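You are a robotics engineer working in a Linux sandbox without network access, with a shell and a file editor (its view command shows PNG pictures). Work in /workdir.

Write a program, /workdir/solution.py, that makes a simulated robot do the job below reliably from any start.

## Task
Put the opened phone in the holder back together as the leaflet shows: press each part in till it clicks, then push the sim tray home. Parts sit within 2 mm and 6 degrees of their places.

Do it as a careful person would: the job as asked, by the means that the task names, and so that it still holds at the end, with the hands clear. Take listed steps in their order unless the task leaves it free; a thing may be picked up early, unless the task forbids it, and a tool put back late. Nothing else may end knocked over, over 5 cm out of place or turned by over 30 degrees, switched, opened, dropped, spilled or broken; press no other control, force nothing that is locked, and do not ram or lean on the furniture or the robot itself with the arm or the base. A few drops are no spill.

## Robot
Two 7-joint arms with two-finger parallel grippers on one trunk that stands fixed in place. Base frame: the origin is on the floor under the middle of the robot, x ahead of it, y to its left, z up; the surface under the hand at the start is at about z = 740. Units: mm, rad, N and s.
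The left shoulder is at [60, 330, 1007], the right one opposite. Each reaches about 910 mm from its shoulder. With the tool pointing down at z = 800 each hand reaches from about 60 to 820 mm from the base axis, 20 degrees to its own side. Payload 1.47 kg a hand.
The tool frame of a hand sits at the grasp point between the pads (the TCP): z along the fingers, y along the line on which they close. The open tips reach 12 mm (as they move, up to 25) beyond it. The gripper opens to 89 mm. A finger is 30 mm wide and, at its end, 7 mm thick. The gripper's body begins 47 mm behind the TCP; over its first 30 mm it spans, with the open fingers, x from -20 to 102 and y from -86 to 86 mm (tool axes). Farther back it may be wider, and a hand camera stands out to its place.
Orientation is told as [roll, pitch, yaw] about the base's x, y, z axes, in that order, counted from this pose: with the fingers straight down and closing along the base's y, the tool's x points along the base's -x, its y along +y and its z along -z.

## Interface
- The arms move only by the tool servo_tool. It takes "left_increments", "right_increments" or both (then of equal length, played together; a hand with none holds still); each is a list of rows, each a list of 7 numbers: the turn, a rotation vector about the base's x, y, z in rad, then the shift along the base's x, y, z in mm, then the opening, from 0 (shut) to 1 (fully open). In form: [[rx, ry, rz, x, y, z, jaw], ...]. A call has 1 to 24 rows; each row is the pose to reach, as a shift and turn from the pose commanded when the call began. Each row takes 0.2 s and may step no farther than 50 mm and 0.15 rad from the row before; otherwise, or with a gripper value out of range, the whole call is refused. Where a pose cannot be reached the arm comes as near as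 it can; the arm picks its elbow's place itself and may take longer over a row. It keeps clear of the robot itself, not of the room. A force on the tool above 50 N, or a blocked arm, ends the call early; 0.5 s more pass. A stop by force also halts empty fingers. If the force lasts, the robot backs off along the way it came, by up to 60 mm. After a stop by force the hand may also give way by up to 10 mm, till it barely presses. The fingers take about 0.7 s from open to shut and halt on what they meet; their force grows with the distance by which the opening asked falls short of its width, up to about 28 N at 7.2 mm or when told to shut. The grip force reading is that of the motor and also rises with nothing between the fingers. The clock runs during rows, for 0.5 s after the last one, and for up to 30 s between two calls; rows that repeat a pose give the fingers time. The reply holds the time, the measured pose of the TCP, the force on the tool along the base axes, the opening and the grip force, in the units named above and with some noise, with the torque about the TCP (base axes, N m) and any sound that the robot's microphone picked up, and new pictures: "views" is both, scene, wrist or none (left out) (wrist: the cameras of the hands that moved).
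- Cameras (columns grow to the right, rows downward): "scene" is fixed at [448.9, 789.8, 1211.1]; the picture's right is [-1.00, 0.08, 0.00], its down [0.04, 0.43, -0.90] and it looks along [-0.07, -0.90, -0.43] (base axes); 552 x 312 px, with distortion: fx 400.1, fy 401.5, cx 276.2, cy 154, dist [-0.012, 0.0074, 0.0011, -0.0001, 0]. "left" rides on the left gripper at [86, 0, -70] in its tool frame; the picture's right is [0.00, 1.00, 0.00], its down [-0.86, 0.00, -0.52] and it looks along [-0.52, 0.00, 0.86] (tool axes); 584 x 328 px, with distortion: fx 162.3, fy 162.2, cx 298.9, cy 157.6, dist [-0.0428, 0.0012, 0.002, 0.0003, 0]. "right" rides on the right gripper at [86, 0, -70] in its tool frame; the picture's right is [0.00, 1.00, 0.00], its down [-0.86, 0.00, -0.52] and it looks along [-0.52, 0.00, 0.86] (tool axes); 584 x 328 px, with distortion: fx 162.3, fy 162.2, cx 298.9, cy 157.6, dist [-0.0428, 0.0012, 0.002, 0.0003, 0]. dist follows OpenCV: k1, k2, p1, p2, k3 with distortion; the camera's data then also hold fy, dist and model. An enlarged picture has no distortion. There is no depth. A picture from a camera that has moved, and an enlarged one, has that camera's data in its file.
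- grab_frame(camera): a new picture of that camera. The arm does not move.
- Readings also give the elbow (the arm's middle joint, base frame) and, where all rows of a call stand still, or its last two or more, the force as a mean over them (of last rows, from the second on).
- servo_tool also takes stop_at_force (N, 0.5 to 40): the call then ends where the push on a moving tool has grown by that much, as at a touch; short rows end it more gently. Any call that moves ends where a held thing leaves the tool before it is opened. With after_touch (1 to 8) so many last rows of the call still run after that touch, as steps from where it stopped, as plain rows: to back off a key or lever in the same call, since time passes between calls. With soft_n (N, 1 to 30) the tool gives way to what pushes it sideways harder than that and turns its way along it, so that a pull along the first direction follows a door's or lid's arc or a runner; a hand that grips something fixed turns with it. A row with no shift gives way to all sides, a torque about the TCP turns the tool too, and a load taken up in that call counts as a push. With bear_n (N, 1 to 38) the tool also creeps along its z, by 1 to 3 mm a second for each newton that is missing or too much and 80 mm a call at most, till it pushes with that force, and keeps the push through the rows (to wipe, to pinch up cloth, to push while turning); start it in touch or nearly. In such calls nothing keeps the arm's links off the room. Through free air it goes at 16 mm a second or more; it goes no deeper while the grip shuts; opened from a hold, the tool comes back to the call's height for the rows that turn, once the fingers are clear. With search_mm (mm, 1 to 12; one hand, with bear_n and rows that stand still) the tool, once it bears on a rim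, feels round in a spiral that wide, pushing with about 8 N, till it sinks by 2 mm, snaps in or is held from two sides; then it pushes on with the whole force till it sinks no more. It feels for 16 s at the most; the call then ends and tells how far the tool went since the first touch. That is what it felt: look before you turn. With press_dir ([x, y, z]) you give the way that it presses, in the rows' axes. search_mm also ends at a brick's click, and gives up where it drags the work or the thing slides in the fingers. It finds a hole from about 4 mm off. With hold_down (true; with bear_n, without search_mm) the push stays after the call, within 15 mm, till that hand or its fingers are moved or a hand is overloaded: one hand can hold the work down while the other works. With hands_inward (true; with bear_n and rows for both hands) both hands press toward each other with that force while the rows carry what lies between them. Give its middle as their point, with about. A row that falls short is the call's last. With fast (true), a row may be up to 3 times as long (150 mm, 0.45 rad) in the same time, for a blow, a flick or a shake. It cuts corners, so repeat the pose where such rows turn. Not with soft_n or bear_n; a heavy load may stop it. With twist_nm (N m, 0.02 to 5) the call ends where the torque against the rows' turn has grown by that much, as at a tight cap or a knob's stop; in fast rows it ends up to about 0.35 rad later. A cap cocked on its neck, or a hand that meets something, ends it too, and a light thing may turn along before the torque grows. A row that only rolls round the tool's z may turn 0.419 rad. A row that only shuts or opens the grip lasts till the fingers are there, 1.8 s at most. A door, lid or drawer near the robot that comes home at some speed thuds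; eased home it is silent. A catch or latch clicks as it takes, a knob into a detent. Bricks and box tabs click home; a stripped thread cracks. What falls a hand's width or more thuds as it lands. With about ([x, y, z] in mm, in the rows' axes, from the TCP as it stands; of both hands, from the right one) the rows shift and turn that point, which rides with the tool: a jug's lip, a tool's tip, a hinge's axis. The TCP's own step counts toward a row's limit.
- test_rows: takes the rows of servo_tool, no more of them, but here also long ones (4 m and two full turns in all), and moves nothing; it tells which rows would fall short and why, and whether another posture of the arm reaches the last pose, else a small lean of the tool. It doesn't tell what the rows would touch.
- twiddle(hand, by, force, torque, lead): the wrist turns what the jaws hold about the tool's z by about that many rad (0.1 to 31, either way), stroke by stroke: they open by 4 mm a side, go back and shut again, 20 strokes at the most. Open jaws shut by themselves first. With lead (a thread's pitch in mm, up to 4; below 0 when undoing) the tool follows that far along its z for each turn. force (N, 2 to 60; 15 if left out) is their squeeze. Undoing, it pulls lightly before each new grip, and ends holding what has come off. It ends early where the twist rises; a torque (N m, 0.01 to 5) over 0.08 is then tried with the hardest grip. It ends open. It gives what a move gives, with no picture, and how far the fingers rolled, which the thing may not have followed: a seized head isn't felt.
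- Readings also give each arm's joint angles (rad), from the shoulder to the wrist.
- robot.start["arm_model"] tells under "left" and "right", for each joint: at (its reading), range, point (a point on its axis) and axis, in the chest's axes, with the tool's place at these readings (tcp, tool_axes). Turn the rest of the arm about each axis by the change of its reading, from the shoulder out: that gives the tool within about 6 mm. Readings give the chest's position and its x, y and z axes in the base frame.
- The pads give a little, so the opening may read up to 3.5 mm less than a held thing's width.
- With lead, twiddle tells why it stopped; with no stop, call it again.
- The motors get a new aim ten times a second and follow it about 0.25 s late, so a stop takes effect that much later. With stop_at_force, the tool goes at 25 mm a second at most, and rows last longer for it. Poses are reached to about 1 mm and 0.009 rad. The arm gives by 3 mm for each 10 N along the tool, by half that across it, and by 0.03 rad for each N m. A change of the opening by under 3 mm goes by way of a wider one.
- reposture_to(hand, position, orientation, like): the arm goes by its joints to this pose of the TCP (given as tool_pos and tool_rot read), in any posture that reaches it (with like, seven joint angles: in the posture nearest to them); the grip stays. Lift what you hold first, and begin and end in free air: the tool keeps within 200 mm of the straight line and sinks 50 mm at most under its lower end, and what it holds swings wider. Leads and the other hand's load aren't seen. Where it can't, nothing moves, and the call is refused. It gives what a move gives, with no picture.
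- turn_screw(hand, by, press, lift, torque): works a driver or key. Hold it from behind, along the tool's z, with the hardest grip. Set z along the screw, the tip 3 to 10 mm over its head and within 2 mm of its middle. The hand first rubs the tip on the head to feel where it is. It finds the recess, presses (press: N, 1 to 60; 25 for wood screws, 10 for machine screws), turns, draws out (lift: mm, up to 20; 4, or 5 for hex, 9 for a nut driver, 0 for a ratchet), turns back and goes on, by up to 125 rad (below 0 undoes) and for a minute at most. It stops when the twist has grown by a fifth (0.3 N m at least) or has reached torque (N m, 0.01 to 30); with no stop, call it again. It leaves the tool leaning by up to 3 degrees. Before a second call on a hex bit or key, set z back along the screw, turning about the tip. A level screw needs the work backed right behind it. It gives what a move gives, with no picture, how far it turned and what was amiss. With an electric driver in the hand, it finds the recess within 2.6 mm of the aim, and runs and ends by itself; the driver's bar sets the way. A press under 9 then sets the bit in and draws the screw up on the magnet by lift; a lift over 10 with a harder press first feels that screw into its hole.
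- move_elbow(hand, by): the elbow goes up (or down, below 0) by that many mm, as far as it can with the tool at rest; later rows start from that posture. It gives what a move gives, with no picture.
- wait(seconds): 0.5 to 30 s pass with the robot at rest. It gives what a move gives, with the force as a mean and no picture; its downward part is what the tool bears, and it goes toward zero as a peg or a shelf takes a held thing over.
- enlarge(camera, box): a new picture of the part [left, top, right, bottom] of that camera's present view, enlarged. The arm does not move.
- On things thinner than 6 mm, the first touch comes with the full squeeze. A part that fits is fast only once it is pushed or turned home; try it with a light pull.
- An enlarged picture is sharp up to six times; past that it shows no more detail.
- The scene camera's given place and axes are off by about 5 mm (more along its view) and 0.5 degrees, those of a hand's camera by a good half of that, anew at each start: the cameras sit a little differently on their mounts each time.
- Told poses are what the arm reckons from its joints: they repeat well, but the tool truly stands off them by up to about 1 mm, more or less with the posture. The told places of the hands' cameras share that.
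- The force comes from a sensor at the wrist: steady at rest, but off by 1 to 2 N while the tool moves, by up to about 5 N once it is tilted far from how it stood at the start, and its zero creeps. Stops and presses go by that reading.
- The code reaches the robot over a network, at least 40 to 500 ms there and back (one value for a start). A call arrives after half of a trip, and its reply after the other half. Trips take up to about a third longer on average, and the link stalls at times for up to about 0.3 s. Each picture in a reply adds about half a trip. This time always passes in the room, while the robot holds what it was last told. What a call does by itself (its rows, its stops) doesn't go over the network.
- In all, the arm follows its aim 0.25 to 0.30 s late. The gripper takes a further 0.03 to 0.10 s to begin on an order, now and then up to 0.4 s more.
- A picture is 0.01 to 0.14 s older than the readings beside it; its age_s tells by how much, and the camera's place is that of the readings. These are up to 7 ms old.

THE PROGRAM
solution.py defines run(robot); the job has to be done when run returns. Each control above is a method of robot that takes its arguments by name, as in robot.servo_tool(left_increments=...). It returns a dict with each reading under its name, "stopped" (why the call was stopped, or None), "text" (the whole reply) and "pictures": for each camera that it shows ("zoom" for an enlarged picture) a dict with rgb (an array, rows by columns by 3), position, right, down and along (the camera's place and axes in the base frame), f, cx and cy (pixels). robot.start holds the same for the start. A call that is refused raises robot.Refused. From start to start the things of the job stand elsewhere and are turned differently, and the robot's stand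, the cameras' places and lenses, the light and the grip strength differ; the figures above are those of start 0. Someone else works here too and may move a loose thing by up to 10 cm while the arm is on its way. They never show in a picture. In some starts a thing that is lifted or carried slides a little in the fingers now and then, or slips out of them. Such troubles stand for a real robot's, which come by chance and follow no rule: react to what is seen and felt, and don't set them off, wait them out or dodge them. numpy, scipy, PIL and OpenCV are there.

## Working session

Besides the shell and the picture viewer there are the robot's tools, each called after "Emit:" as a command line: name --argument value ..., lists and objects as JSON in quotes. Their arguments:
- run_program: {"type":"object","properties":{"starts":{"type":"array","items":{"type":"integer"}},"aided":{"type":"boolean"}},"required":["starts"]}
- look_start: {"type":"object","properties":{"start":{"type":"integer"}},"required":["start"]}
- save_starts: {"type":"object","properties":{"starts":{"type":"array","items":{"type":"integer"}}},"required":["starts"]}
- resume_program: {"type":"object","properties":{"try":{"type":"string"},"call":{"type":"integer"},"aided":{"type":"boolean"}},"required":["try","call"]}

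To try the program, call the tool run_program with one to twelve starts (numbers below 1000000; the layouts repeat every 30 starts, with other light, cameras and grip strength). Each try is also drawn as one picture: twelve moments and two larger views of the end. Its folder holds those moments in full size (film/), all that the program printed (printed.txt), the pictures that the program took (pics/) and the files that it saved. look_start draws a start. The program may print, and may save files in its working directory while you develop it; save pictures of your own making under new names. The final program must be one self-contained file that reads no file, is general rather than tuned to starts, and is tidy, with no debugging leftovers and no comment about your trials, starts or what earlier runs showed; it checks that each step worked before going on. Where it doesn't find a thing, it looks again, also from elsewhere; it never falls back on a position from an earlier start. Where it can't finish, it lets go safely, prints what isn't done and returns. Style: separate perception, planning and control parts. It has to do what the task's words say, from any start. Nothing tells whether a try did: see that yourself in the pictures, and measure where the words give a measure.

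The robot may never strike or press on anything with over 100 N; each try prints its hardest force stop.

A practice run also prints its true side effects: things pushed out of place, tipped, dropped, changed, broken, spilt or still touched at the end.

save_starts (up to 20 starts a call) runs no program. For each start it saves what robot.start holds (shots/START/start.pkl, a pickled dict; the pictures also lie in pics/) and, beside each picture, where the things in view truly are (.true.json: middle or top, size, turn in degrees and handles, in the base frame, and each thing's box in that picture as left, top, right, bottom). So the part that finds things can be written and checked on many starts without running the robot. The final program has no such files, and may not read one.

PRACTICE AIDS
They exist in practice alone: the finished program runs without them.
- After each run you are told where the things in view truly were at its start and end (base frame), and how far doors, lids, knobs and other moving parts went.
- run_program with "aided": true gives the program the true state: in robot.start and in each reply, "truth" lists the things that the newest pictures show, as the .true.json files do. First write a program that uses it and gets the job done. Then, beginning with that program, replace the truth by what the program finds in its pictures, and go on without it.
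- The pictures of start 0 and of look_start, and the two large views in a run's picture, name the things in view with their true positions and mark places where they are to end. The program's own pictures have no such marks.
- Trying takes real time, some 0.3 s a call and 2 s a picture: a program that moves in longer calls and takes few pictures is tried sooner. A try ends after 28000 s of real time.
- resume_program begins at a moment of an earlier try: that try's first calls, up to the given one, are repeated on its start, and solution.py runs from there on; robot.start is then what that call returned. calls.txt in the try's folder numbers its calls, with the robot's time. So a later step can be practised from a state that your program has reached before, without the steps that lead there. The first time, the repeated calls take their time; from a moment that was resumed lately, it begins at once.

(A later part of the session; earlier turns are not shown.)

```bash
cd /workdir && cat src/g*
```

```text
# ---------------------------------------------------------------------------------------------------------------------
# Planning
# ---------------------------------------------------------------------------------------------------------------------

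FINGER = 15.0  # half the width of a finger
OPEN = 88.8    # the widest opening
LEANS = np.radians(np.arange(0, 35, 2))
PRESS_LEAN = 0.35
NEAR = 12.0    # from how far off a part is drawn into its place
GIVE = 0.36    # how far the arm gives for each newton that it presses with
STEEPEST = 1.12  # how far the hand may lean near the ground
PINCH_LEANS = np.radians([48, 38, 0, -30, 56, 63, 10, -10])

# hand:  the hand's pose in the part's frame
# width: the part's width between the pads
# slack: how far short of that pose the fingers may come to rest, when they are to go down till they touch
Grip = namedtuple("Grip", "hand width slack")


class Trouble(Exception):
    """A step that did not work."""


class Lost(Trouble):
    """A part that a search did not find."""


class Jammed(Trouble):
    """A step that another attempt would not mend."""


def tip_depth(gap):
    """How far the fingertips reach beyond the TCP."""
    return np.interp(gap, [0, 8.1, 18.1, 35.9, 58.1, 75.8, OPEN], [24.3, 24.9, 25.1, 24.1, 21.3, 16.8, 12.2])


CORNER = np.array([0.5 - FINGER, 0, -tip_depth(0)])  # the corner of the shut fingertips that feels and presses


def hand_points(gap):
    """Points on the fingers, under the gripper's body and round the wrist."""
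    section = [(x, 0) for x in range(-15, 16, 3)] + list(product((-FINGER, 0, FINGER), range(4, 45, 5)))
    fingers = [(x, side * (gap / 2 + share * (6.5 + up / 3.5)), up - tip_depth(gap))
               for x, up in section for side in (-1, 1) for share in (0.1, 0.55, 1)]
    body = list(product(np.linspace(-102, 20, 7), np.linspace(-86, 86, 9), [47]))
    wrist = [(75 * np.cos(angle), 75 * np.sin(angle), 150) for angle in np.arange(12) * np.pi / 6]
    return np.array(fingers + body + wrist)


def box_points(shape, scale=1.0, margin=0.0, count=2):
    """A grid over the underside and the top of the box round a shape."""
    u, v = (np.linspace(-1, 1, count) * (scale * half + margin) for half in shape.half)
    return np.array(list(product(u, v, (shape.heights.min(), shape.heights.max()))))


class Relief:
    """A map, in cells of 1 mm, of how high the things stand that the hands have to keep clear of."""

    SPAN = 600

    def __init__(self, phone, mat, side, fitted, waiting):
        self.phone, self.corner, self.table = phone, phone.origin[:2] - self.SPAN, phone.origin[2] - PHONE_FLOOR
        self.map = np.full((2 * self.SPAN, 2 * self.SPAN), self.table)
        self.add(phone, HOLDER)
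        self.add(mat, SHAPES[f"{side} mat"].slabs)
        for part in PARTS:
            slabs, body = SHAPES[part.name].slabs, SHAPES[part.name].body
            if part in fitted:
                self.add(phone * part.seat, slabs)
            if part.side == side:
                pedestal = body._replace(length=PEDESTAL * body.length, width=PEDESTAL * body.width, corner=0, top=0)
                self.add(mat * part.rest, slabs if part in waiting else [pedestal])
        self.map = cv2.dilate(self.map, np.ones((3, 3)))

    def cells(self, points):
        return tuple(np.clip(np.round(points[:, :2] - self.corner).astype(int), 0, 2 * self.SPAN - 1).T)

    def add(self, frame, slabs):
        size = int(max(np.hypot(abs(s.u) + s.length / 2, abs(s.v) + s.width / 2) for s in slabs)) + 1
        points = np.mgrid[-size:size + 1, -size:size + 1, :1].reshape(3, -1).T + frame.origin
        owner = slab_at(slabs, frame.read(points)[:, :2])
        cells, tops = self.cells(points[owner >= 0]), np.array([s.top for s in slabs])[owner[owner >= 0]]
        self.map[cells] = np.maximum(self.map[cells], frame.origin[2] + tops)

    def height(self, points):
        return self.map[self.cells(np.atleast_2d(points))]

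    def bears(self, points):
        """Whether a thing of these points may rest there: neither in the air nor under the table."""
        return (points[:, 2] - self.height(points)).min() < 8 and points[:, 2].min() > self.table - 8

    def sighted(self, eye, point):
        """Where the line of sight through a point comes down to a thing that lies on the relief."""
        heights = self.phone.origin[2] + np.arange(15, -PHONE_FLOOR, -1)
        line = eye + np.outer((heights - eye[2]) / (point[2] - eye[2]), point - eye)
        return line[np.argmax(heights < self.height(line) + 3)]

    def hides(self, eye, points):
        """The share of the points that something hides from the eye."""
        rays = (eye - points) / (eye - points)[:, 2:]
        return np.any([self.height(points + up * rays) > points[:, 2] + up for up in range(5, 40, 2)], axis=0).mean()

    def clearance(self, hand, gap):
        """How far the hand is above everything; a hand that would stand in the leaflet has none."""
        points = hand.place(hand_points(gap))
        beyond = self.phone.read(points)[:, 0] - LEAFLET - 0.4 * (points[:, 2] - self.phone.origin[2])
        return (points[:, 2] - self.height(points)).min() if beyond.max() < 0 else -np.inf


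class Reach:
    """Which poses an arm takes at ease: the elbow up and a little bent, the wrist short of its stops."""

    TWIST = (0.2, 5.3)

    def __init__(self, start, side):
        model = start["arm_model"][side]
        shoulder, elbow, wrist = (np.array(model["point"][i]) for i in (1, 3, 5))
        self.shoulder = np.array(start["chest position"]) + shoulder @ np.array(start["chest axes"])
        self.length = np.linalg.norm(elbow - shoulder) + np.linalg.norm(wrist - elbow) - 12
        self.tool = abs((wrist - model["tcp"]) @ model["tool_axes"][2])
        self.offset = np.sqrt(np.sum((wrist - model["tcp"]) ** 2) - self.tool ** 2)
        self.outward = 1 if side == "left" else -1

    def bearing(self, point):
        return np.arctan2(point[1] - self.shoulder[1], point[0] - self.shoulder[0])

    def twist(self, pose):
        """How far the wrist is turned from its first stop, where the camera is on the shoulder's side."""
        return wrap(self.outward * (pose.yaw - self.bearing(pose.origin)) - 2.8) + 2.8

    def yaw(self, pose):
        """The pose's yaw, counted within the turn that the wrist allows."""
        return self.bearing(pose.origin) + self.outward * self.twist(pose)

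    def facing(self, point, yaw=0.0):
        """A level frame at the point, turned as nearly to the yaw as the wrist allows."""
        twist = np.clip(self.twist(at(*point, yaw)), self.TWIST[0] + 0.1, self.TWIST[1] - 0.1)
        return at(*point, self.bearing(point) + self.outward * twist)

    def allows(self, *poses):
        for pose in poses:
            x, y, z = pose.read(self.shoulder)
            span = np.hypot(z - self.tool, np.hypot(x, y) - self.offset)
            if span > self.length or not self.TWIST[0] < self.twist(pose) < self.TWIST[1]:
                return False
        return True

    def serves(self, pose):
        """Whether the hand can come down to the pose from above."""
        return self.allows(pose, pose.raised(25))

    def cramps(self, pose):
        """Whether the wrist would come close under the shoulder."""
        return np.hypot(*(pose.place([0, 0, self.tool]) - self.shoulder)[:2]) < 270

    def upright(self, point, yaw):
        """An upright pose at a point; nearer to the shoulder if that is out of reach, farther if the arm is cramped."""
        away = turn(self.bearing(point))[:, 0]
        pose = self.facing(point, yaw).shifted(away * max(450 - (point - self.shoulder) @ away, 0))
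        return next(filter(self.allows, (pose.shifted(-back * away) for back in range(0, 400, 5))), pose)

    def lean_to(self, spot, place, least=0.0):
        """The hand pose that brings a spot of the hand to a level frame, leaning outward no more than it must.

        A hand that is to lean by some least angle leans about its closing line alone.
        """
        toward = at(yaw=0 if least else self.bearing(place.origin) - place.yaw)
        for lean in np.maximum(LEANS, least):
            pose = place * toward * at(pitch=-lean) * toward.inverse() * at(*-np.array(spot))
            if self.serves(pose):
                return pose
        raise Trouble("it is out of reach")


def turns_of(part):
    """The turns after which a part looks as before."""
    count = part.symmetry or 8
    return [at(yaw=2 * np.pi * k / count) for k in range(count)]


def offset(part, pose, place):
    """The part's pose in the frame of a place, turned as nearly like it as its symmetry allows."""
    local = place.inverse() * pose
    rest = wrap(local.yaw, 2 * np.pi / part.symmetry) if part.symmetry else 0
    return local * at(yaw=rest - local.yaw)


def lies_at(part, pose, place, distance, tilt):
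    local = offset(part, pose, place)
    return np.hypot(*local.origin[:2]) < distance and abs(local.yaw) < 0.4 and local.tilt < tilt


def lined_up(part, local, tolerance):
    """Whether a part at that pose in its place's frame is fit to be pressed."""
    distance, swing = UNGUIDED.get(part, (tolerance, min(tolerance / SHAPES[part.name].radius, 0.06)))
    return np.hypot(*local.origin[:2]) < distance and abs(local.yaw) < swing


def fit_to_bed(part, local):
    """Whether a finger may bring the part home from that pose in its place's frame; else it has to be taken up again.

    Under a finger the ribbon would click in askew, and the cover would catch on the phone's rim.
    """
    return part not in (RIBBON, COVER) or lined_up(part, local, 0)


def sits(part, local):
    """Whether a part may stay at that pose in its place's frame. As it clicks it is drawn in, but not turned."""
    return np.hypot(*local.origin[:2]) < (1.8 if part is COVER else 3) and abs(local.yaw) < 0.095


def grips_of(part):
    """The ways to take a part from its pedestal, the best first. Leaning fingers hold it near their low corner."""
    body = SHAPES[part.name].body
    leans = LEANS[LEANS > 0.5] if part is RIBBON else LEANS
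    for half_turn, lean, quarters, sign in product((0, 2), leans, part.grips, (-1, 1)):
        width = body.length if quarters % 2 else body.width
        hold = at(*part.hold, (quarters + half_turn) * QUARTER)
        if part is not TRAY:
            hand = hold * at(pitch=sign * lean) * at(-sign * (FINGER - 3) * (lean > 0))
        elif half_turn == 0 and lean < 0.25:
            hand = (hold * at(-FINGER) * at(pitch=sign * lean) * at(FINGER)).raised(sign * lean * FINGER + lean * 5)
        else:
            continue
        yield Grip(hand * at(z=tip_depth(width)), width, 0)


def plan_grip(reach, part, pose, goal):
    """A grip with which the arm reaches both the part on its pedestal and the pose where it is let go."""
    for grip in grips_of(part):
        if reach.serves(pose * grip.hand) and reach.serves(goal * grip.hand):
            return grip
    raise Trouble("no grip reaches both the part and its place")


def pinches_of(reach, relief, part, pose):
    """The ways to take a part that lies anyhow, by the low corners of the fingers; the best come first."""
    shape = SHAPES[part.name]
    body = shape.body
    thickness = body.top - body.bottom
    depth = max(thickness + 1, 3.8)
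    yaws = np.arange(4) * QUARTER if part.symmetry else np.arange(8) * QUARTER / 2
    astride = abs(relief.phone.read(pose.origin)[1]) < 6
    capping = part is COVER and astride and lies_at(part, pose, relief.phone, 60, 0.15)
    shares = (0, 0.35, -0.35, 0.65, -0.65) if part.symmetry else (0,)
    if part is RIBBON and pose.tilt > QUARTER:  # on its back, only its plugs stand up
        shares = (0.95, -0.95)
    elif part is RIBBON and pose.origin[2] < relief.table + 7:  # they give the best hold on flat ground
        shares = (0.95, -0.95, *shares)
    for share, lean, yaw in product(shares, PINCH_LEANS, yaws):
        length, width = abs(turn(yaw)[:2, :2].T @ [body.length, body.width]) if part.symmetry else [body.width] * 2
        middle = (pose.levelled() if capping else pose) * at(body.u, body.v, body.bottom + thickness / 2, yaw)
        across = middle.axes[:, 1]
        if abs(across[2]) > 0.5 or np.ptp(pose.place(shape.outline) @ across) > min(width + 1, OPEN - 9):
            continue
        ahead = np.cross(across, [0, 0, 1]) / np.hypot(*across[:2])
        axes = np.column_stack([ahead, across, np.cross(ahead, across)])
        level = Frame(middle.place([share * length / 2, 0, 0]), axes)
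        corner = at(-np.sign(lean) * FINGER, 0, tip_depth(width))
        hand = level * at(z=thickness / 2 - depth) * at(pitch=lean) * corner
        slack = depth - (min(2.8, thickness - 0.7) if abs(lean) > 0.3 else 2.8)
        if capping:  # the fingers must not take the phone along
            hand = hand.raised(relief.phone.origin[2] + RIM - 0.7 - hand.place(-corner.origin)[2])
        opened, shut = (relief.clearance(hand, width + extra) for extra in (6, 1))
        if reach.serves(hand) and opened > -slack and shut > min(opened, 0) - 0.8:
            yield Grip(pose.inverse() * hand, width, slack)


def plan_pinches(reach, relief, part, pose, place):
    """Pinches, each with the turn of the place that it can bring the part to, or else with None."""
    pinches = list(pinches_of(reach, relief, part, pose))
    goals = [place] if part is TRAY else [place * turned for turned in turns_of(part)]
    direct = [(grip, goal) for grip in pinches for goal in goals if grip.hand.tilt < STEEPEST
              and reach.serves(goal * grip.hand) and relief.clearance(goal * grip.hand, grip.width + 2) > -7.5]
    return direct or [(grip, None) for grip in sorted(pinches, key=lambda grip: laying(part, grip.hand)[1])]


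def laying(part, hand):
    """How a part, with the hand at that pose in its frame, is laid on flat ground.

    Gives the edge on which it comes down, as a frame whose x points away from the part, and how steeply it then stands.
    """
    shape, options = SHAPES[part.name], []
    points = hand.place(hand_points(0))
    for sign in (1, -1):
        across = at(yaw=np.arctan2(-sign * hand.axes[0, 1], sign * hand.axes[1, 1]))
        hinge = across * at(across.read(shape.outline)[:, 0].max())
        for angle in np.radians(np.arange(0, 150, 3)):
            tipped = hinge * at(pitch=angle) * hinge.inverse()
            if (tipped * hand).tilt < STEEPEST and tipped.place(points)[:, 2].min() > (0 if angle > 0.6 else -5):
                options.append((hinge, angle))
                break
    return min(options, key=lambda option: option[1], default=(at(), np.pi))


def free_places(relief, part, mat, near, yaw):
    """Poses on the mat where the part would lie flat with room round it, the nearest to a point and a yaw first."""
    shape, body = SHAPES[part.name], SHAPES[f"{part.side} mat"].body
    support = np.vstack([box_points(shape, 0.5, count=5), box_points(shape, 0, 8, 3)])
    room = box_points(shape, 1, 9, 15)
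    spots = mat.place([(u, v, 0) for u in np.arange(20, body.length, 10) - body.length / 2
                       for v in np.arange(20, body.width, 10) - body.width / 2])
    for step in (0, 1, -1, 2, -2, 3, -3, 4):
        for spot in sorted(spots, key=lambda spot: np.linalg.norm((spot - near)[:2])):
            place = at(*spot[:2], relief.height(spot)[0], yaw + step * QUARTER / 2)
            under, around = (relief.height(place.place(points)) - place.origin[2] for points in (support, room))
            if under.min() > -0.5 and around.max() < 0.5 and place.origin[2] > mat.origin[2] + 2:
                yield place


def ledges(mat, part):
    """Frames at the edges of the pedestals that are empty by that part's turn, with x pointing onto the pedestal."""
    for owner, quarter in product(PARTS[:PARTS.index(part) + 1], range(4)):
        if owner.side == part.side:
            yield mat * owner.rest * at(yaw=quarter * QUARTER) * at(-PEDESTAL * SHAPES[owner.name].half[quarter % 2])


def plan_laying(reach, relief, mat, part, hand, held, gap):
    """Where to put the held part down: the hand's pose then, and the pose in which the part will come to rest.

    It is laid on the mat, right side up. Where the hand cannot turn it that far, it is stood on its edge, to be
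    pinched anew; that takes a ledge, for the fingers to reach down beside. Failing that, it is laid on its back.
    """
    def options():
        if thickness > 2.5 and angle > np.arctan2(2 * np.linalg.norm(hinge.origin), thickness + 1) - 0.1:
            for steep, ledge in product(QUARTER + np.array([0, 0.08, 0.16]), list(ledges(mat, part))):
                yield *(ledge * at(2.5, pitch=pitch) * hinge.inverse() for pitch in (steep, QUARTER)), 0.5
        for place in free_places(relief, part, mat, hand.origin, relief.phone.yaw):
            yield place * hinge * at(pitch=angle) * hinge.inverse(), place, 0.5 if angle > 0.6 else 5
        for place in free_places(relief, part, mat, hand.origin, relief.phone.yaw):
            yield *[place.raised(thickness) * OVER] * 2, 5

    hinge, angle = laying(part, held.inverse())
    thickness = SHAPES[part.name].body.top - SHAPES[part.name].body.bottom
    for released, place, overlap in options():
        goal = released * held.inverse()
        if goal.tilt < 1.3 and reach.serves(goal) and not reach.cramps(goal):
            again = (laying(part, grip.hand)[1] < 0.8 for grip in pinches_of(reach, relief, part, place))
            if relief.clearance(goal, gap + 8) > -overlap and (abs(place.tilt - QUARTER) > 0.1 or any(again)):
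                return goal, place
    raise Trouble("there is no room to lay it down")


def pushing_hands(points, way):
    """Poses of the shut hand with a corner just behind some points and level with their top, to push along a frame's x."""
    points = way.read(points)
    for aside, roll, pitch in product((0, 6, -6), (0, 0.3, -0.3), (-PRESS_LEAN, PRESS_LEAN, 0.6)):
        x, _, z = points[abs(points[:, 1] - aside) < 7].T
        if len(x):
            corner = way * at(x.min() - 4, aside, z[x < x.min() + 2].max(), roll=roll) * at(yaw=np.pi * (pitch < 0))
            yield corner * at(pitch=pitch) * at(-np.sign(pitch) * FINGER, 0, tip_depth(0))


def shoves_along(reach, relief, shape, pose, way):
    """The pushes along a level frame's x, ever longer, for which both the fingers and the part have room."""
    def free(run):
        ahead = inner + run * way.axes[:, 0]
        return np.all(relief.height(ahead) < ahead[:, 2] + step) and relief.phone.read(ahead)[:, 0].max() < LEAFLET - 50

    inner, shoves = pose.place(box_points(shape, 1, -2, 15)), []
    step = 1.5 + max((relief.height(inner) - inner[:, 2]).max(), 0)
    runs = list(takewhile(free, range(5, 100, 5)))
    for hand in pushing_hands(pose.place(box_points(shape, count=15)), way):
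        overlap, found = min(relief.clearance(hand, 0), 6), []
        for run in runs:
            shift = (run + 4) * way.axes[:, 0]
            overlap = min(overlap, relief.clearance(hand.shifted(shift), 0))
            if overlap < 0.8 or not reach.serves(hand) or not reach.serves(hand.shifted(shift)):
                break
            if run % 15 == 10 or run == runs[-1]:
                found.append((hand.raised(-overlap), shift))
        shoves = max(shoves, found, key=len)
        if len(shoves) >= min(len(runs) // 3, 3) and shoves:
            break
    return shoves


def plan_shoves(reach, relief, part, pose):
    """The ways to push a part to where it can be pinched, or else toward the robot: the hand's pose and the shift."""
    def merit(shift):
        pinches = len(list(islice(pinches_of(reach, relief, part, pose.shifted(shift)), 4)))
        return 20 * pinches - np.linalg.norm(shift) / 5 if pinches else -shift[0] / 20 - 5

    shape, level = SHAPES[part.name], pose.axes[:, np.argmin(abs(pose.axes[2, :2]))]
    middle, rated = pose.place(box_points(shape)).mean(0), []
    for eighth, yaw in product(range(8), (np.arctan2(level[1], level[0]), relief.phone.yaw)):
        if eighth % 2 == 0 or yaw == relief.phone.yaw:
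            shoves = shoves_along(reach, relief, shape, pose, at(*middle, yaw + eighth * QUARTER / 2))
            rated += sorted(((merit(shove[1]), shove) for shove in shoves), key=lambda entry: -entry[0])[:1]
    return [shove for _, shove in sorted(rated, key=lambda entry: -entry[0])]
```

```bash
cd /workdir && cat src/a* src/b* src/c* src/d* src/f*
```

```text
"""Refit the opened phone: find each part, set it in its place, press it till it clicks, push the sim tray home.

Units are mm, rad and N. The phone, the mats and the parts each have a frame of their own: u points to the phone's top
end, v to its left and z up, from the phone's floor or from the thing's underside. A hand's frame sits at its TCP, with
z up when the fingers point down, y along their closing line, and the camera on the -x side.
"""
import copy
from collections import namedtuple
from contextlib import suppress
from itertools import islice, product, takewhile

import cv2
import numpy as np
from scipy.optimize import least_squares
from scipy.spatial.transform import Rotation


# ---------------------------------------------------------------------------------------------------------------------
# Geometry
# ---------------------------------------------------------------------------------------------------------------------

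QUARTER = np.pi / 2


def wrap(angle, period=2 * np.pi):
    return (angle + period / 2) % period - period / 2


def turn(yaw):
    c, s = np.cos(yaw), np.sin(yaw)
    return np.array([[c, -s, 0], [s, c, 0], [0, 0, 1]])


class Frame:
    """A rigid pose. `a * b` is the pose b, given in the frame a."""

    def __init__(self, origin, axes):
        self.origin, self.axes = np.array(origin, float), np.array(axes, float)

    def __mul__(self, inner):
        return Frame(self.place(inner.origin), self.axes @ inner.axes)

    def inverse(self):
        return Frame(-self.origin @ self.axes, self.axes.T)

    def place(self, points):
        """Points of this frame in the outer frame."""
        return np.asarray(points, float) @ self.axes.T + self.origin

    def read(self, points):
        """Points of the outer frame in this frame."""
        return (np.asarray(points, float) - self.origin) @ self.axes

    def shifted(self, shift):
        return Frame(self.origin + shift, self.axes)

    def raised(self, height):
        return self.shifted([0, 0, height])

    def nudged(self, step):
        """Shifted by step[:3] and turned by the rotation vector step[3:], both in its own axes."""
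        return self * Frame(step[:3], cv2.Rodrigues(np.array(step[3:], float))[0])

    def step_to(self, other):
        """The step by which `nudged` leads to the other pose."""
        return np.append(self.read(other.origin), Rotation.from_matrix(self.axes.T @ other.axes).as_rotvec())

    def levelled(self):
        return at(*self.origin, self.yaw)

    @property
    def yaw(self):
        return np.arctan2(self.axes[1, 0] - self.axes[0, 1], self.axes[0, 0] + self.axes[1, 1])

    @property
    def tilt(self):
        return np.arccos(np.clip(self.axes[2, 2], -1, 1))


def at(x=0.0, y=0.0, z=0.0, yaw=0.0, pitch=0.0, roll=0.0):
    return Frame([x, y, z], Rotation.from_euler("xyz", [roll, pitch, yaw]).as_matrix())


# ---------------------------------------------------------------------------------------------------------------------
# The phone, the mats and the parts
# ---------------------------------------------------------------------------------------------------------------------

Slab = namedtuple("Slab", "u v length width corner bottom top colour")

SILVER, BLACK, WHITE, COPPER = (185, 176, 170), (50, 50, 53), (240, 235, 238), (200, 128, 98)
TEAL, SLATE, BLUE, GREY = (75, 160, 162), (70, 70, 72), (70, 140, 205), (150, 148, 152)

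LOOKS = {
    "main board": [
        (0, 0, 33, 46, 1, 0, 1, (52, 100, 68)), (3.6, 11.5, 21.5, 19.1, 0, 1.1, 2.05, SILVER),
        (5.3, -11, 18.6, 20, 0, 1.1, 2.05, SILVER), (5, -9.5, 10.1, 11.1, 0, 2.15, 2.15, COPPER),
        (-13.4, 14.4, 2.55, 9.3, 0, 1.35, 1.35, SILVER), (-13.4, -12.05, 2.2, 7.35, 0, 1.35, 1.35, SILVER)],
    "large camera": [
        (0, 0, 14.9, 14.9, 0.3, 0, 3.9, SILVER), (0, 0, 12, 12, 6, 4.2, 4.9, BLACK),
        (0, 0, 4.2, 4.2, 2.1, 5.15, 5.15, SILVER), (0, 0, 3, 3, 1.5, 5.15, 5.15, BLACK)],
    "small camera": [
        (0, 0, 11.9, 11.9, 0.3, 0, 3.6, (195, 150, 75)), (0, 0, 9.6, 9.6, 4.8, 3.85, 4.5, BLACK),
        (0, 0, 3.4, 3.4, 1.7, 4.75, 4.75, SILVER), (0, 0, 2.4, 2.4, 1.2, 4.75, 4.75, BLACK)],
    "earpiece": [(0, 0, 7, 16, 0.3, 0, 3.15, BLACK), (0, 0, 3.8, 12.2, 1.9, 3.5, 3.5, COPPER)],
    "vibration motor": [(0, 0, 10, 10, 5, 0, 3, (150, 140, 140)), (0, 0, 8.1, 8.1, 4.05, 3.6, 3.6, (210, 62, 60))],
    "charging board": [
        (0, 0, 18, 30, 1, 0, 1.1, (62, 82, 128)), (-3, 8, 8.1, 10.1, 0, 1.3, 3.1, SILVER),
        (-5.3, -4.55, 7.3, 8.7, 0.8, 1.7, 3.75, SILVER), (5.5, 0, 3.7, 9.9, 0, 1.2, 3.3, BLACK),
        (5.5, 0, 2.55, 8.4, 0, 3.4, 3.4, SILVER)],
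    "loudspeaker": [
        (0, 0, 18, 20, 0.8, 0, 3.95, (62, 63, 68)), (2.4, 0, 9.2, 14.1, 1.5, 4.5, 4.5, SILVER),
        (-6.5, 0, 3.15, 14.15, 0, 4.5, 4.5, WHITE)],
    "battery": [
        (0, 0, 77.6, 57.8, 0.5, 0, 3.5, (185, 180, 180)), (36.4, 0, 4.8, 57.6, 0, 4.2, 4.2, (215, 168, 45)),
        (36, -22.1, 6, 6, 0, 4.3, 4.3, BLACK)],
    "ribbon": [
        (0, 0, 98.1, 12.1, 0, 0.1, 0.3, (195, 120, 60)), (46.7, 0, 4, 10.1, 0, 0.35, 0.35, SILVER),
        (-46.7, 0, 4, 10.1, 0, 0.35, 0.35, SILVER)],
    "shield": [
        (4, 0, 24, 44, 2, 0.6, 0.9, (66, 66, 70)), (-10.5, 13, 11, 18, 1, 0.6, 0.9, (66, 66, 70)),
        *[(u, v, 2.9, 2.9, 1.45, 1, 1, SILVER) for u in (13, -5) for v in (19.05, -19.6)]],
    "cover": [(0, 0, 158, 75, 9, 0, 3, (55, 160, 165)), (56.7, 25.5, 37.3, 18, 7, 4, 4.8, BLACK)],
    "sim tray": [
        (0, 0, 15, 27.4, 1, 0, 1.35, (85, 158, 158)), (0, 5, 8.9, 12.3, 0.5, 1.35, 1.35, WHITE),
        (0, 5, 7.1, 9, 1.2, 1.35, 1.35, (202, 157, 78))],
    "battery bed": [
        (-13, 0, 66, 48, 0, 0, 0, SLATE), *[(-13, v, 54.1, 8.1, 0, 0.05, 0.05, (190, 205, 230)) for v in (17, -17)]],
    "left mat": [(0, 0, 200, 210, 8, 0, 4, BLUE)],
    "right mat": [(0, 0, 240, 230, 8, 0, 4, BLUE)],
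}
LOOKS["phone"] = [(0, 0, 158, 75, 9, 0, 4.5, TEAL), (0, 0, 152, 70, 6, 4.5, 0, GREY), *LOOKS["battery bed"],
                  (47.5, -10.1, 35, 48, 0, 0, 2, SLATE), (47.5, -22, 16.3, 24, 0, 2.05, 2.05, SILVER)]

TABLE = 740.0       # about where the table's top is; the heights that matter are felt
TABLE_FRONT = 300.0  # it begins a little nearer to the robot than that
PHONE_FLOOR = 30.2  # above the table
PHONE_BACK = -2.2   # the phone's underside, the walls of its pockets and its rim, above its floor
WALL = 1.8
RIM = 5.1
COVER_TOP = 6.8

# What the hands have to keep clear of, in the frame of the phone or of a mat.
HOLDER = [Slab(u, 0, length, width, corner, 0, top, None) for u, length, width, corner, top in (
    (0, 24, 164, 0, -22), (0, 198, 122, 0, -20), (-75, 18, 86, 0, 4), (75, 18, 86, 0, 4), (0, 158, 75, 9, RIM),
    (0, 152, 70, 6, WALL), (-12.5, 77, 57, 0, 0))]
PEDESTAL = 0.8   # its size, as a share of its part's
LEAFLET = 190.0  # how far beyond the phone's middle the wrist may go

# side:     the hand that works the part, and so the mat that it lies on
# rest:     its pedestal, in the mat's frame
# seat:     its place, in the phone's frame
# symmetry: how many turns of it look alike
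# grips:    the hand's yaw in its frame, the best first
# hold:     where the middle of the fingers' lower edge is when they grip it
# crown:    the point of its top that is felt and pressed
Part = namedtuple("Part", "name side rest seat symmetry grips hold crown")

PARTS = [  # in the leaflet's order
    Part("main board", "left", at(60, 55, 14.2), at(47.5, -10.1, 2.05), 1, (1, 0), (0, 0, -3), (1, 0, 2.1)),
    Part("large camera", "left", at(60, -15, 14.2), at(66, 25.5), 4, (0, 1), (0, 0, -1.2), (0, 0, 5.1)),
    Part("small camera", "left", at(60, -70, 14.2), at(46.5, 25.5), 4, (0, 1), (0, 0, -1.5), (0, 0, 4.75)),
    Part("earpiece", "left", at(0, -70, 14.2), at(71.5, -9), 2, (1, 0), (0, 0, -1.8), (-1.2, 0, 3.45)),
    Part("vibration motor", "left", at(-60, -70, 14.2), at(-65.5, 28), 0, (1, 0), (0, 0, -0.6), (0, -1.5, 3.6)),
    Part("charging board", "left", at(-60, 55, 14.2), at(-65.5, 4.5), 1, (1, 0), (0, 0, -3.5), (0, 0, 3.3)),
    Part("loudspeaker", "left", at(-60, -15, 14.2), at(-65.5, -23.2), 1, (1, 0), (0, 0, -1), (0, 0, 4.5)),
    Part("battery", "right", at(58, 68, 14.2), at(-12.5, 0), 1, (0,), (0, 0, -1.8), (0, 0, 4.2)),
    Part("ribbon", "left", at(0, 35, 14.1, QUARTER), at(-13.4, 4.3, 4.2), 2, (0,), (0, 0, -0.6), (0, 0, 0.3)),
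    Part("shield", "right", at(-30, 68, 14.2), at(47.5, -10.1, 4.8), 1, (0,), (4, 0, -3.5), (3, 0, 1)),
    Part("cover", "right", at(0, -52, 17.2), at(0, 0, 3.1), 1, (2,), (0, 0, -3), (0, 0, 3.7)),
    Part("sim tray", "right", at(-88, 72, 14.2), at(47.55, -23.8, 0.05), 1, (-1,), (0, -18, -6), (0, 0, 1.35)),
]
MOTOR, (RIBBON, SHIELD, COVER, TRAY) = PARTS[4], PARTS[-4:]
SIDE = 37.5                         # half the phone's width
MOUTH = TRAY.seat * at(0, -27.4)    # the tray with its nose at the slot

# Parts with no pocket to guide them, and how far off they may lie, in mm and in rad, when they are pressed.
UNGUIDED = {RIBBON: (2.4, 0.075), SHIELD: (2.4, 0.075), COVER: (1.4, 0.02)}


# ---------------------------------------------------------------------------------------------------------------------
# Perception: pictures, shapes and how to match them
# ---------------------------------------------------------------------------------------------------------------------

class View:
    """A picture and its camera, whose x is the picture's right, y its down and z the way it looks.

    `mount` is the step from the told camera to the true one, `white` the colour that a grey thing has in the picture.
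    """

    def __init__(self, picture, mount=np.zeros(6), white=np.ones(3)):
        left, _, right = np.linalg.svd(np.stack([picture[k] for k in ("right", "down", "along")], 1))
        self.told = Frame(picture["position"], left @ right)
        self.camera = self.told.nudged(mount)
        self.focal = np.array([picture["f"], picture.get("fy", picture["f"])], float)
        self.centre = np.array([picture["cx"], picture["cy"]], float)
        self.dist = picture.get("dist")
        self.image = (picture["rgb"] / white).astype(np.float32)
        self.smooth = cv2.GaussianBlur(self.image, (0, 0), 0.8)
        self.size = np.array(self.image.shape[1::-1])

    def project(self, points, camera=None):
        local = (camera or self.camera).read(points)
        depth = np.maximum(local[..., 2], 1e-3)
        x, y = local[..., 0] / depth, local[..., 1] / depth
        if self.dist is not None:
            k1, k2, p1, p2, k3 = self.dist
            r2 = np.minimum(x * x + y * y, 6.0)
            radial = 1 + r2 * (k1 + r2 * (k2 + r2 * k3))
            x, y = (x * radial + 2 * p1 * x * y + p2 * (r2 + 2 * x * x),
                    y * radial + 2 * p2 * x * y + p1 * (r2 + 2 * y * y))
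        return np.stack([x, y], -1) * self.focal + self.centre

    def inside(self, pixels, margin=0):
        return np.all((pixels >= margin) & (pixels <= self.size - 1 - margin), axis=-1)

    def sample(self, pixels, image=None):
        """The colours at a two-dimensional array of pixels."""
        pixels = np.clip(pixels, -10, self.size + 10).astype(np.float32)
        return cv2.remap(self.smooth if image is None else image, pixels[..., 0], pixels[..., 1], cv2.INTER_CUBIC,
                         borderMode=cv2.BORDER_REPLICATE)

    def scale(self, point):
        """Pixels per mm at that point."""
        return self.focal[0] / max(self.camera.read(point)[2], 1.0)

    def plan(self, plane, count, cell):
        """The picture laid flat on a frame's xy plane, `count` cells to each side, and which of the cells it shows."""
        x, y = np.meshgrid(*[np.arange(-count, count + 1) * cell] * 2)
        pixels = self.project(plane.place(np.stack([x, y, 0 * x], -1)))
        image = cv2.GaussianBlur(self.image, (0, 0), max(0.35 * cell * self.scale(plane.origin), 0.3))
        return self.sample(pixels, image), self.inside(pixels)

    def covers(self, frame, half, points):
        """Which points are seen through a rectangle of that half size in a frame's xy plane."""
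        lens, ends = frame.read(self.camera.origin), frame.read(points)
        return np.all(abs(lens[:2] + (ends - lens)[..., :2] * lens[2] / (lens[2] - ends[..., 2:])) < half, axis=-1)

    def slide(self, pose, z):
        """The pose moved along the line of sight to the height z."""
        ray = pose.origin - self.camera.origin
        return pose.shifted(ray * (z - pose.origin[2]) / ray[2])


SHAPES = {name: Shape(slabs) for name, slabs in LOOKS.items()}
LENSES = SHAPES["cover"].only(lambda points: points[:, 2] > 4)
OVER = at(roll=np.pi)

LYING = (20, 20, 0.02, 1e-3, 1e-3, 0.5)  # spreads of a pose: flat, at a known height
FLAT = (5, 5, 5, 1e-3, 1e-3, 0.3)        # flat, at any height
LOOSE = (5, 5, 5, 0.3, 0.3, 0.3)         # lying anyhow
TILTS = (0.5, 0.95, 1.45)


def side_shown(view, shape, pose):
    """The side of a shape at a pose that the camera sees, and that side's frame in the shape's."""
    return (shape, at()) if pose.read(view.camera.origin)[2] > 0 else (shape.underside(), OVER)


def locate(view, shape, guess, radius, swing, freedom=LYING, count=3):
    """The best match of a shape within `radius` and `swing` of the guess."""
    shape, side = side_shown(view, shape, guess)
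    guess, near = guess * side, swing < 1 and radius < 20
    match = best(fit([view], shape, start, guess if near else start, freedom)
                 for start in search(view, shape, guess, radius, swing, count))
    return match._replace(pose=match.pose * side)


def blots(view, earlier, shape, plane, radius, wanted):
    """The wanted points of a plane where something of the shape's colours has turned up since an earlier picture, or,
    with no such picture, stands out from its surroundings."""
    image, shown = view.plan(plane, radius, 1.0)
    rows, columns = np.mgrid[-radius:radius + 1, -radius:radius + 1]
    shown &= wanted(plane.place(np.stack([columns, rows, 0 * rows], -1)))
    size = int(np.clip(min(shape.body.length, shape.body.width), 7, 30))
    if earlier:
        ground, known = earlier.plan(plane, radius, 1.0)
        shown &= known
        exposure = np.median((image / np.maximum(ground, 1))[shown & (image.max(2) < 225)], axis=0)
        ground = np.minimum(ground * exposure, image.max((0, 1)))
    else:
        ground = cv2.medianBlur(np.clip(image, 0, 255).astype(np.uint8), 4 * size + 1).astype(np.float32)
    now, ground, near = np.sqrt(abs(image)), np.sqrt(abs(ground)), np.ones((3, 3))
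    change = np.maximum(np.maximum(now - cv2.dilate(ground, near), cv2.erode(ground, near) - now), 0)
    alike = np.min([np.linalg.norm(tint(image) - tint(s.colour), axis=2) for s in shape.slabs], axis=0) < 0.08
    sharp, was_sharp = (np.linalg.norm(cv2.morphologyEx(plan, cv2.MORPH_GRADIENT, near), axis=2)
                        for plan in (now, ground))
    outlined = cv2.dilate(sharp - cv2.dilate(was_sharp, near), np.ones((size, size))) > 1  # shadows have soft edges
    merit = np.minimum(np.linalg.norm(change, axis=2), 1.5) * alike * outlined * shown
    merit = cv2.GaussianBlur(merit, (0, 0), size / 3)
    while merit.max() > 0.22:
        labels = cv2.connectedComponents((merit > merit.max() / 2).astype(np.uint8))[1]
        blot = labels == labels.flat[merit.argmax()]
        note("blot", merit.max(), plane.place([columns[blot].mean(), rows[blot].mean(), 0]))
        yield plane.place([columns[blot].mean(), rows[blot].mean(), 0])
        merit[cv2.dilate(blot.astype(np.uint8), np.ones((2 * size, 2 * size))) > 0] = 0


def has_changed(views, points):
    """Whether two pictures differ at most of these points, or do not show them."""
    pixels = [view.project(points) for view in views]
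    before, after = (np.sqrt(abs(view.sample(where[None])[0]) / np.median(view.image))
                     for view, where in zip(views, pixels))
    return not views[0].inside(pixels[0]).all() or np.median(np.linalg.norm(after - before, axis=1)) > 0.075


def refit(views, shape, starts, reaches):
    """The best match from any of these poses: a flat one, unless a tilted one is clearly better."""
    flat = best(fit(views, shape, start.levelled(), start.levelled(), FLAT, reaches) for start in starts)
    loose = best(fit(views, shape, start, start, LOOSE, reaches) for start in (flat.pose, *starts))
    return loose if loose.score > flat.score + 0.06 else flat


def crossing(views, first, second):
    """The second of two poses, each seen in one picture, moved to where the two lines of sight meet."""
    eyes = [view.camera.origin for view in views]
    rays = np.column_stack([first.origin - eyes[0], eyes[1] - second.origin])
    return Frame(eyes[1] - np.linalg.lstsq(rays, eyes[1] - eyes[0], rcond=None)[0][1] * rays[:, 1], second.axes)


def recognise(view, shape, point):
    """The best match of a shape that lies anyhow near a point."""
    radius, sight = 8 + 0.5 * shape.radius, (view.camera.origin - point) / np.linalg.norm(view.camera.origin - point)
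    flat = refit([view], shape, search(view, shape, at(*point), radius, np.pi, 3), (8, 5, 3, 3))
    if flat.score > 0.85:
        return flat
    planes = [at(*point, yaw, tilt) for tilt in TILTS
              for yaw in np.linspace(0, 2 * np.pi, 1 + int(14 * np.sin(tilt)), False)]
    starts = [start for plane in planes if plane.axes[:, 2] @ sight > 0.3
              for start in search(view, shape, plane, radius, np.pi, 2)]
    tilted = best(fit([view], shape, start, start, LOOSE, (14, 8, 4)) for start in starts)
    tilted = fit([view], shape, tilted.pose, tilted.pose, LOOSE)
    return tilted if tilted.score > flat.score + 0.06 else flat


def tray_overhang(view, phone):
    """How far the sim tray stands out of the phone, over the dark foot of the holder."""
    count, cell = 72, 0.25
    plan, _ = view.plan(phone * at(TRAY.seat.origin[0], -SIDE - 10, 0.7, np.pi), count, cell)
    green, aside = plan[..., 1], abs(np.arange(-count, count + 1)) * cell
    tray, beside = aside < 6, (aside > 10) & (aside < 14)
    dark = np.median(green[count - 20:count + 20, beside])
    extent = np.cumprod(green > 0.65 * dark + 0.35 * np.median(green[:12]), axis=0).sum(0) * cell
    return np.median(extent[tray]) - np.median(extent[beside])


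def phone_with(parts):
    """The marks by which the phone is known while these parts are in it."""
    slabs = list(LOOKS["battery bed"])
    for part in (part for part in parts if part is not RIBBON):
        u, v, z = part.seat.origin
        foot = PHONE_BACK if part is COVER else None
        for s in SHAPES[part.name].slabs:
            slabs.append(s._replace(u=s.u + u, v=s.v + v, bottom=foot or max(s.bottom + z, WALL), top=s.top + z))
            foot = None
    return Shape(slabs)


def unhidden(points, eye, gap, held, half):
    """Which points the eye sees past the fingers and a held thing of that half size, all in the hand's frame."""
    def meet(plane):
        lens, ends = plane.read(eye), plane.read(points)
        return (lens + (ends - lens) * (lens[2] / np.maximum(lens[2] - ends[:, 2:], 1)))[:, :2]

    x, y = meet(at(z=-tip_depth(gap))).T
    behind_fingers = (x > -18) & (abs(y) < gap / 2 + 20 + 0.5 * x)
    behind_thing = np.all(abs(meet(held)) < np.add(half, 5), axis=1)
    return (x > -102) & (x < 70) & (abs(y) < 150 + x / 2) & ~behind_fingers & ~behind_thing


def white_of(view):
    """The colour of the table in a picture, scaled to a mean of one."""
    plan, shown = view.plan(at(*view.camera.origin[:2], TABLE).shifted([120, 0, 0]), 60, 5)
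    colours = plan[shown]
    pale = colours[colours.min(1) >= np.percentile(colours.min(1), 60)]
    white = np.median(pale, axis=0)
    return white / white.mean()


def calibrate(views, phone, floor):
    """The camera's mount and the phone's pose, from views of the battery bed at several yaws and its felt height."""
    bed, count = SHAPES["battery bed"], len(views)
    traces = [Trace(view, bed, locate(view, bed, phone, 16, 0.06, (9, 9, 9, .02, .02, .1)).pose, 3)
              for view in views]

    def errors(x):
        mount, pose, slips = x[:6], at(x[6], x[7], floor, x[8]), x[9:].reshape(count, 3)
        seen = [t.errors(pose, t.view.told.nudged(mount).shifted(slip)) for t, slip in zip(traces, slips)]
        return np.concatenate([*seen, slips.ravel() / 0.15, mount[:3] / 8, mount[3:] / 0.005])

    x = np.concatenate([np.zeros(6), phone.origin[:2], [phone.yaw], np.zeros(3 * count)])
    x = least_squares(errors, x, x_scale="jac", loss="soft_l1").x
    result = least_squares(errors, x, x_scale="jac", loss="cauchy")
    x = result.x
    return x[:6], at(x[6], x[7], floor, x[8]), np.mean(abs(result.fun) < 1)
```

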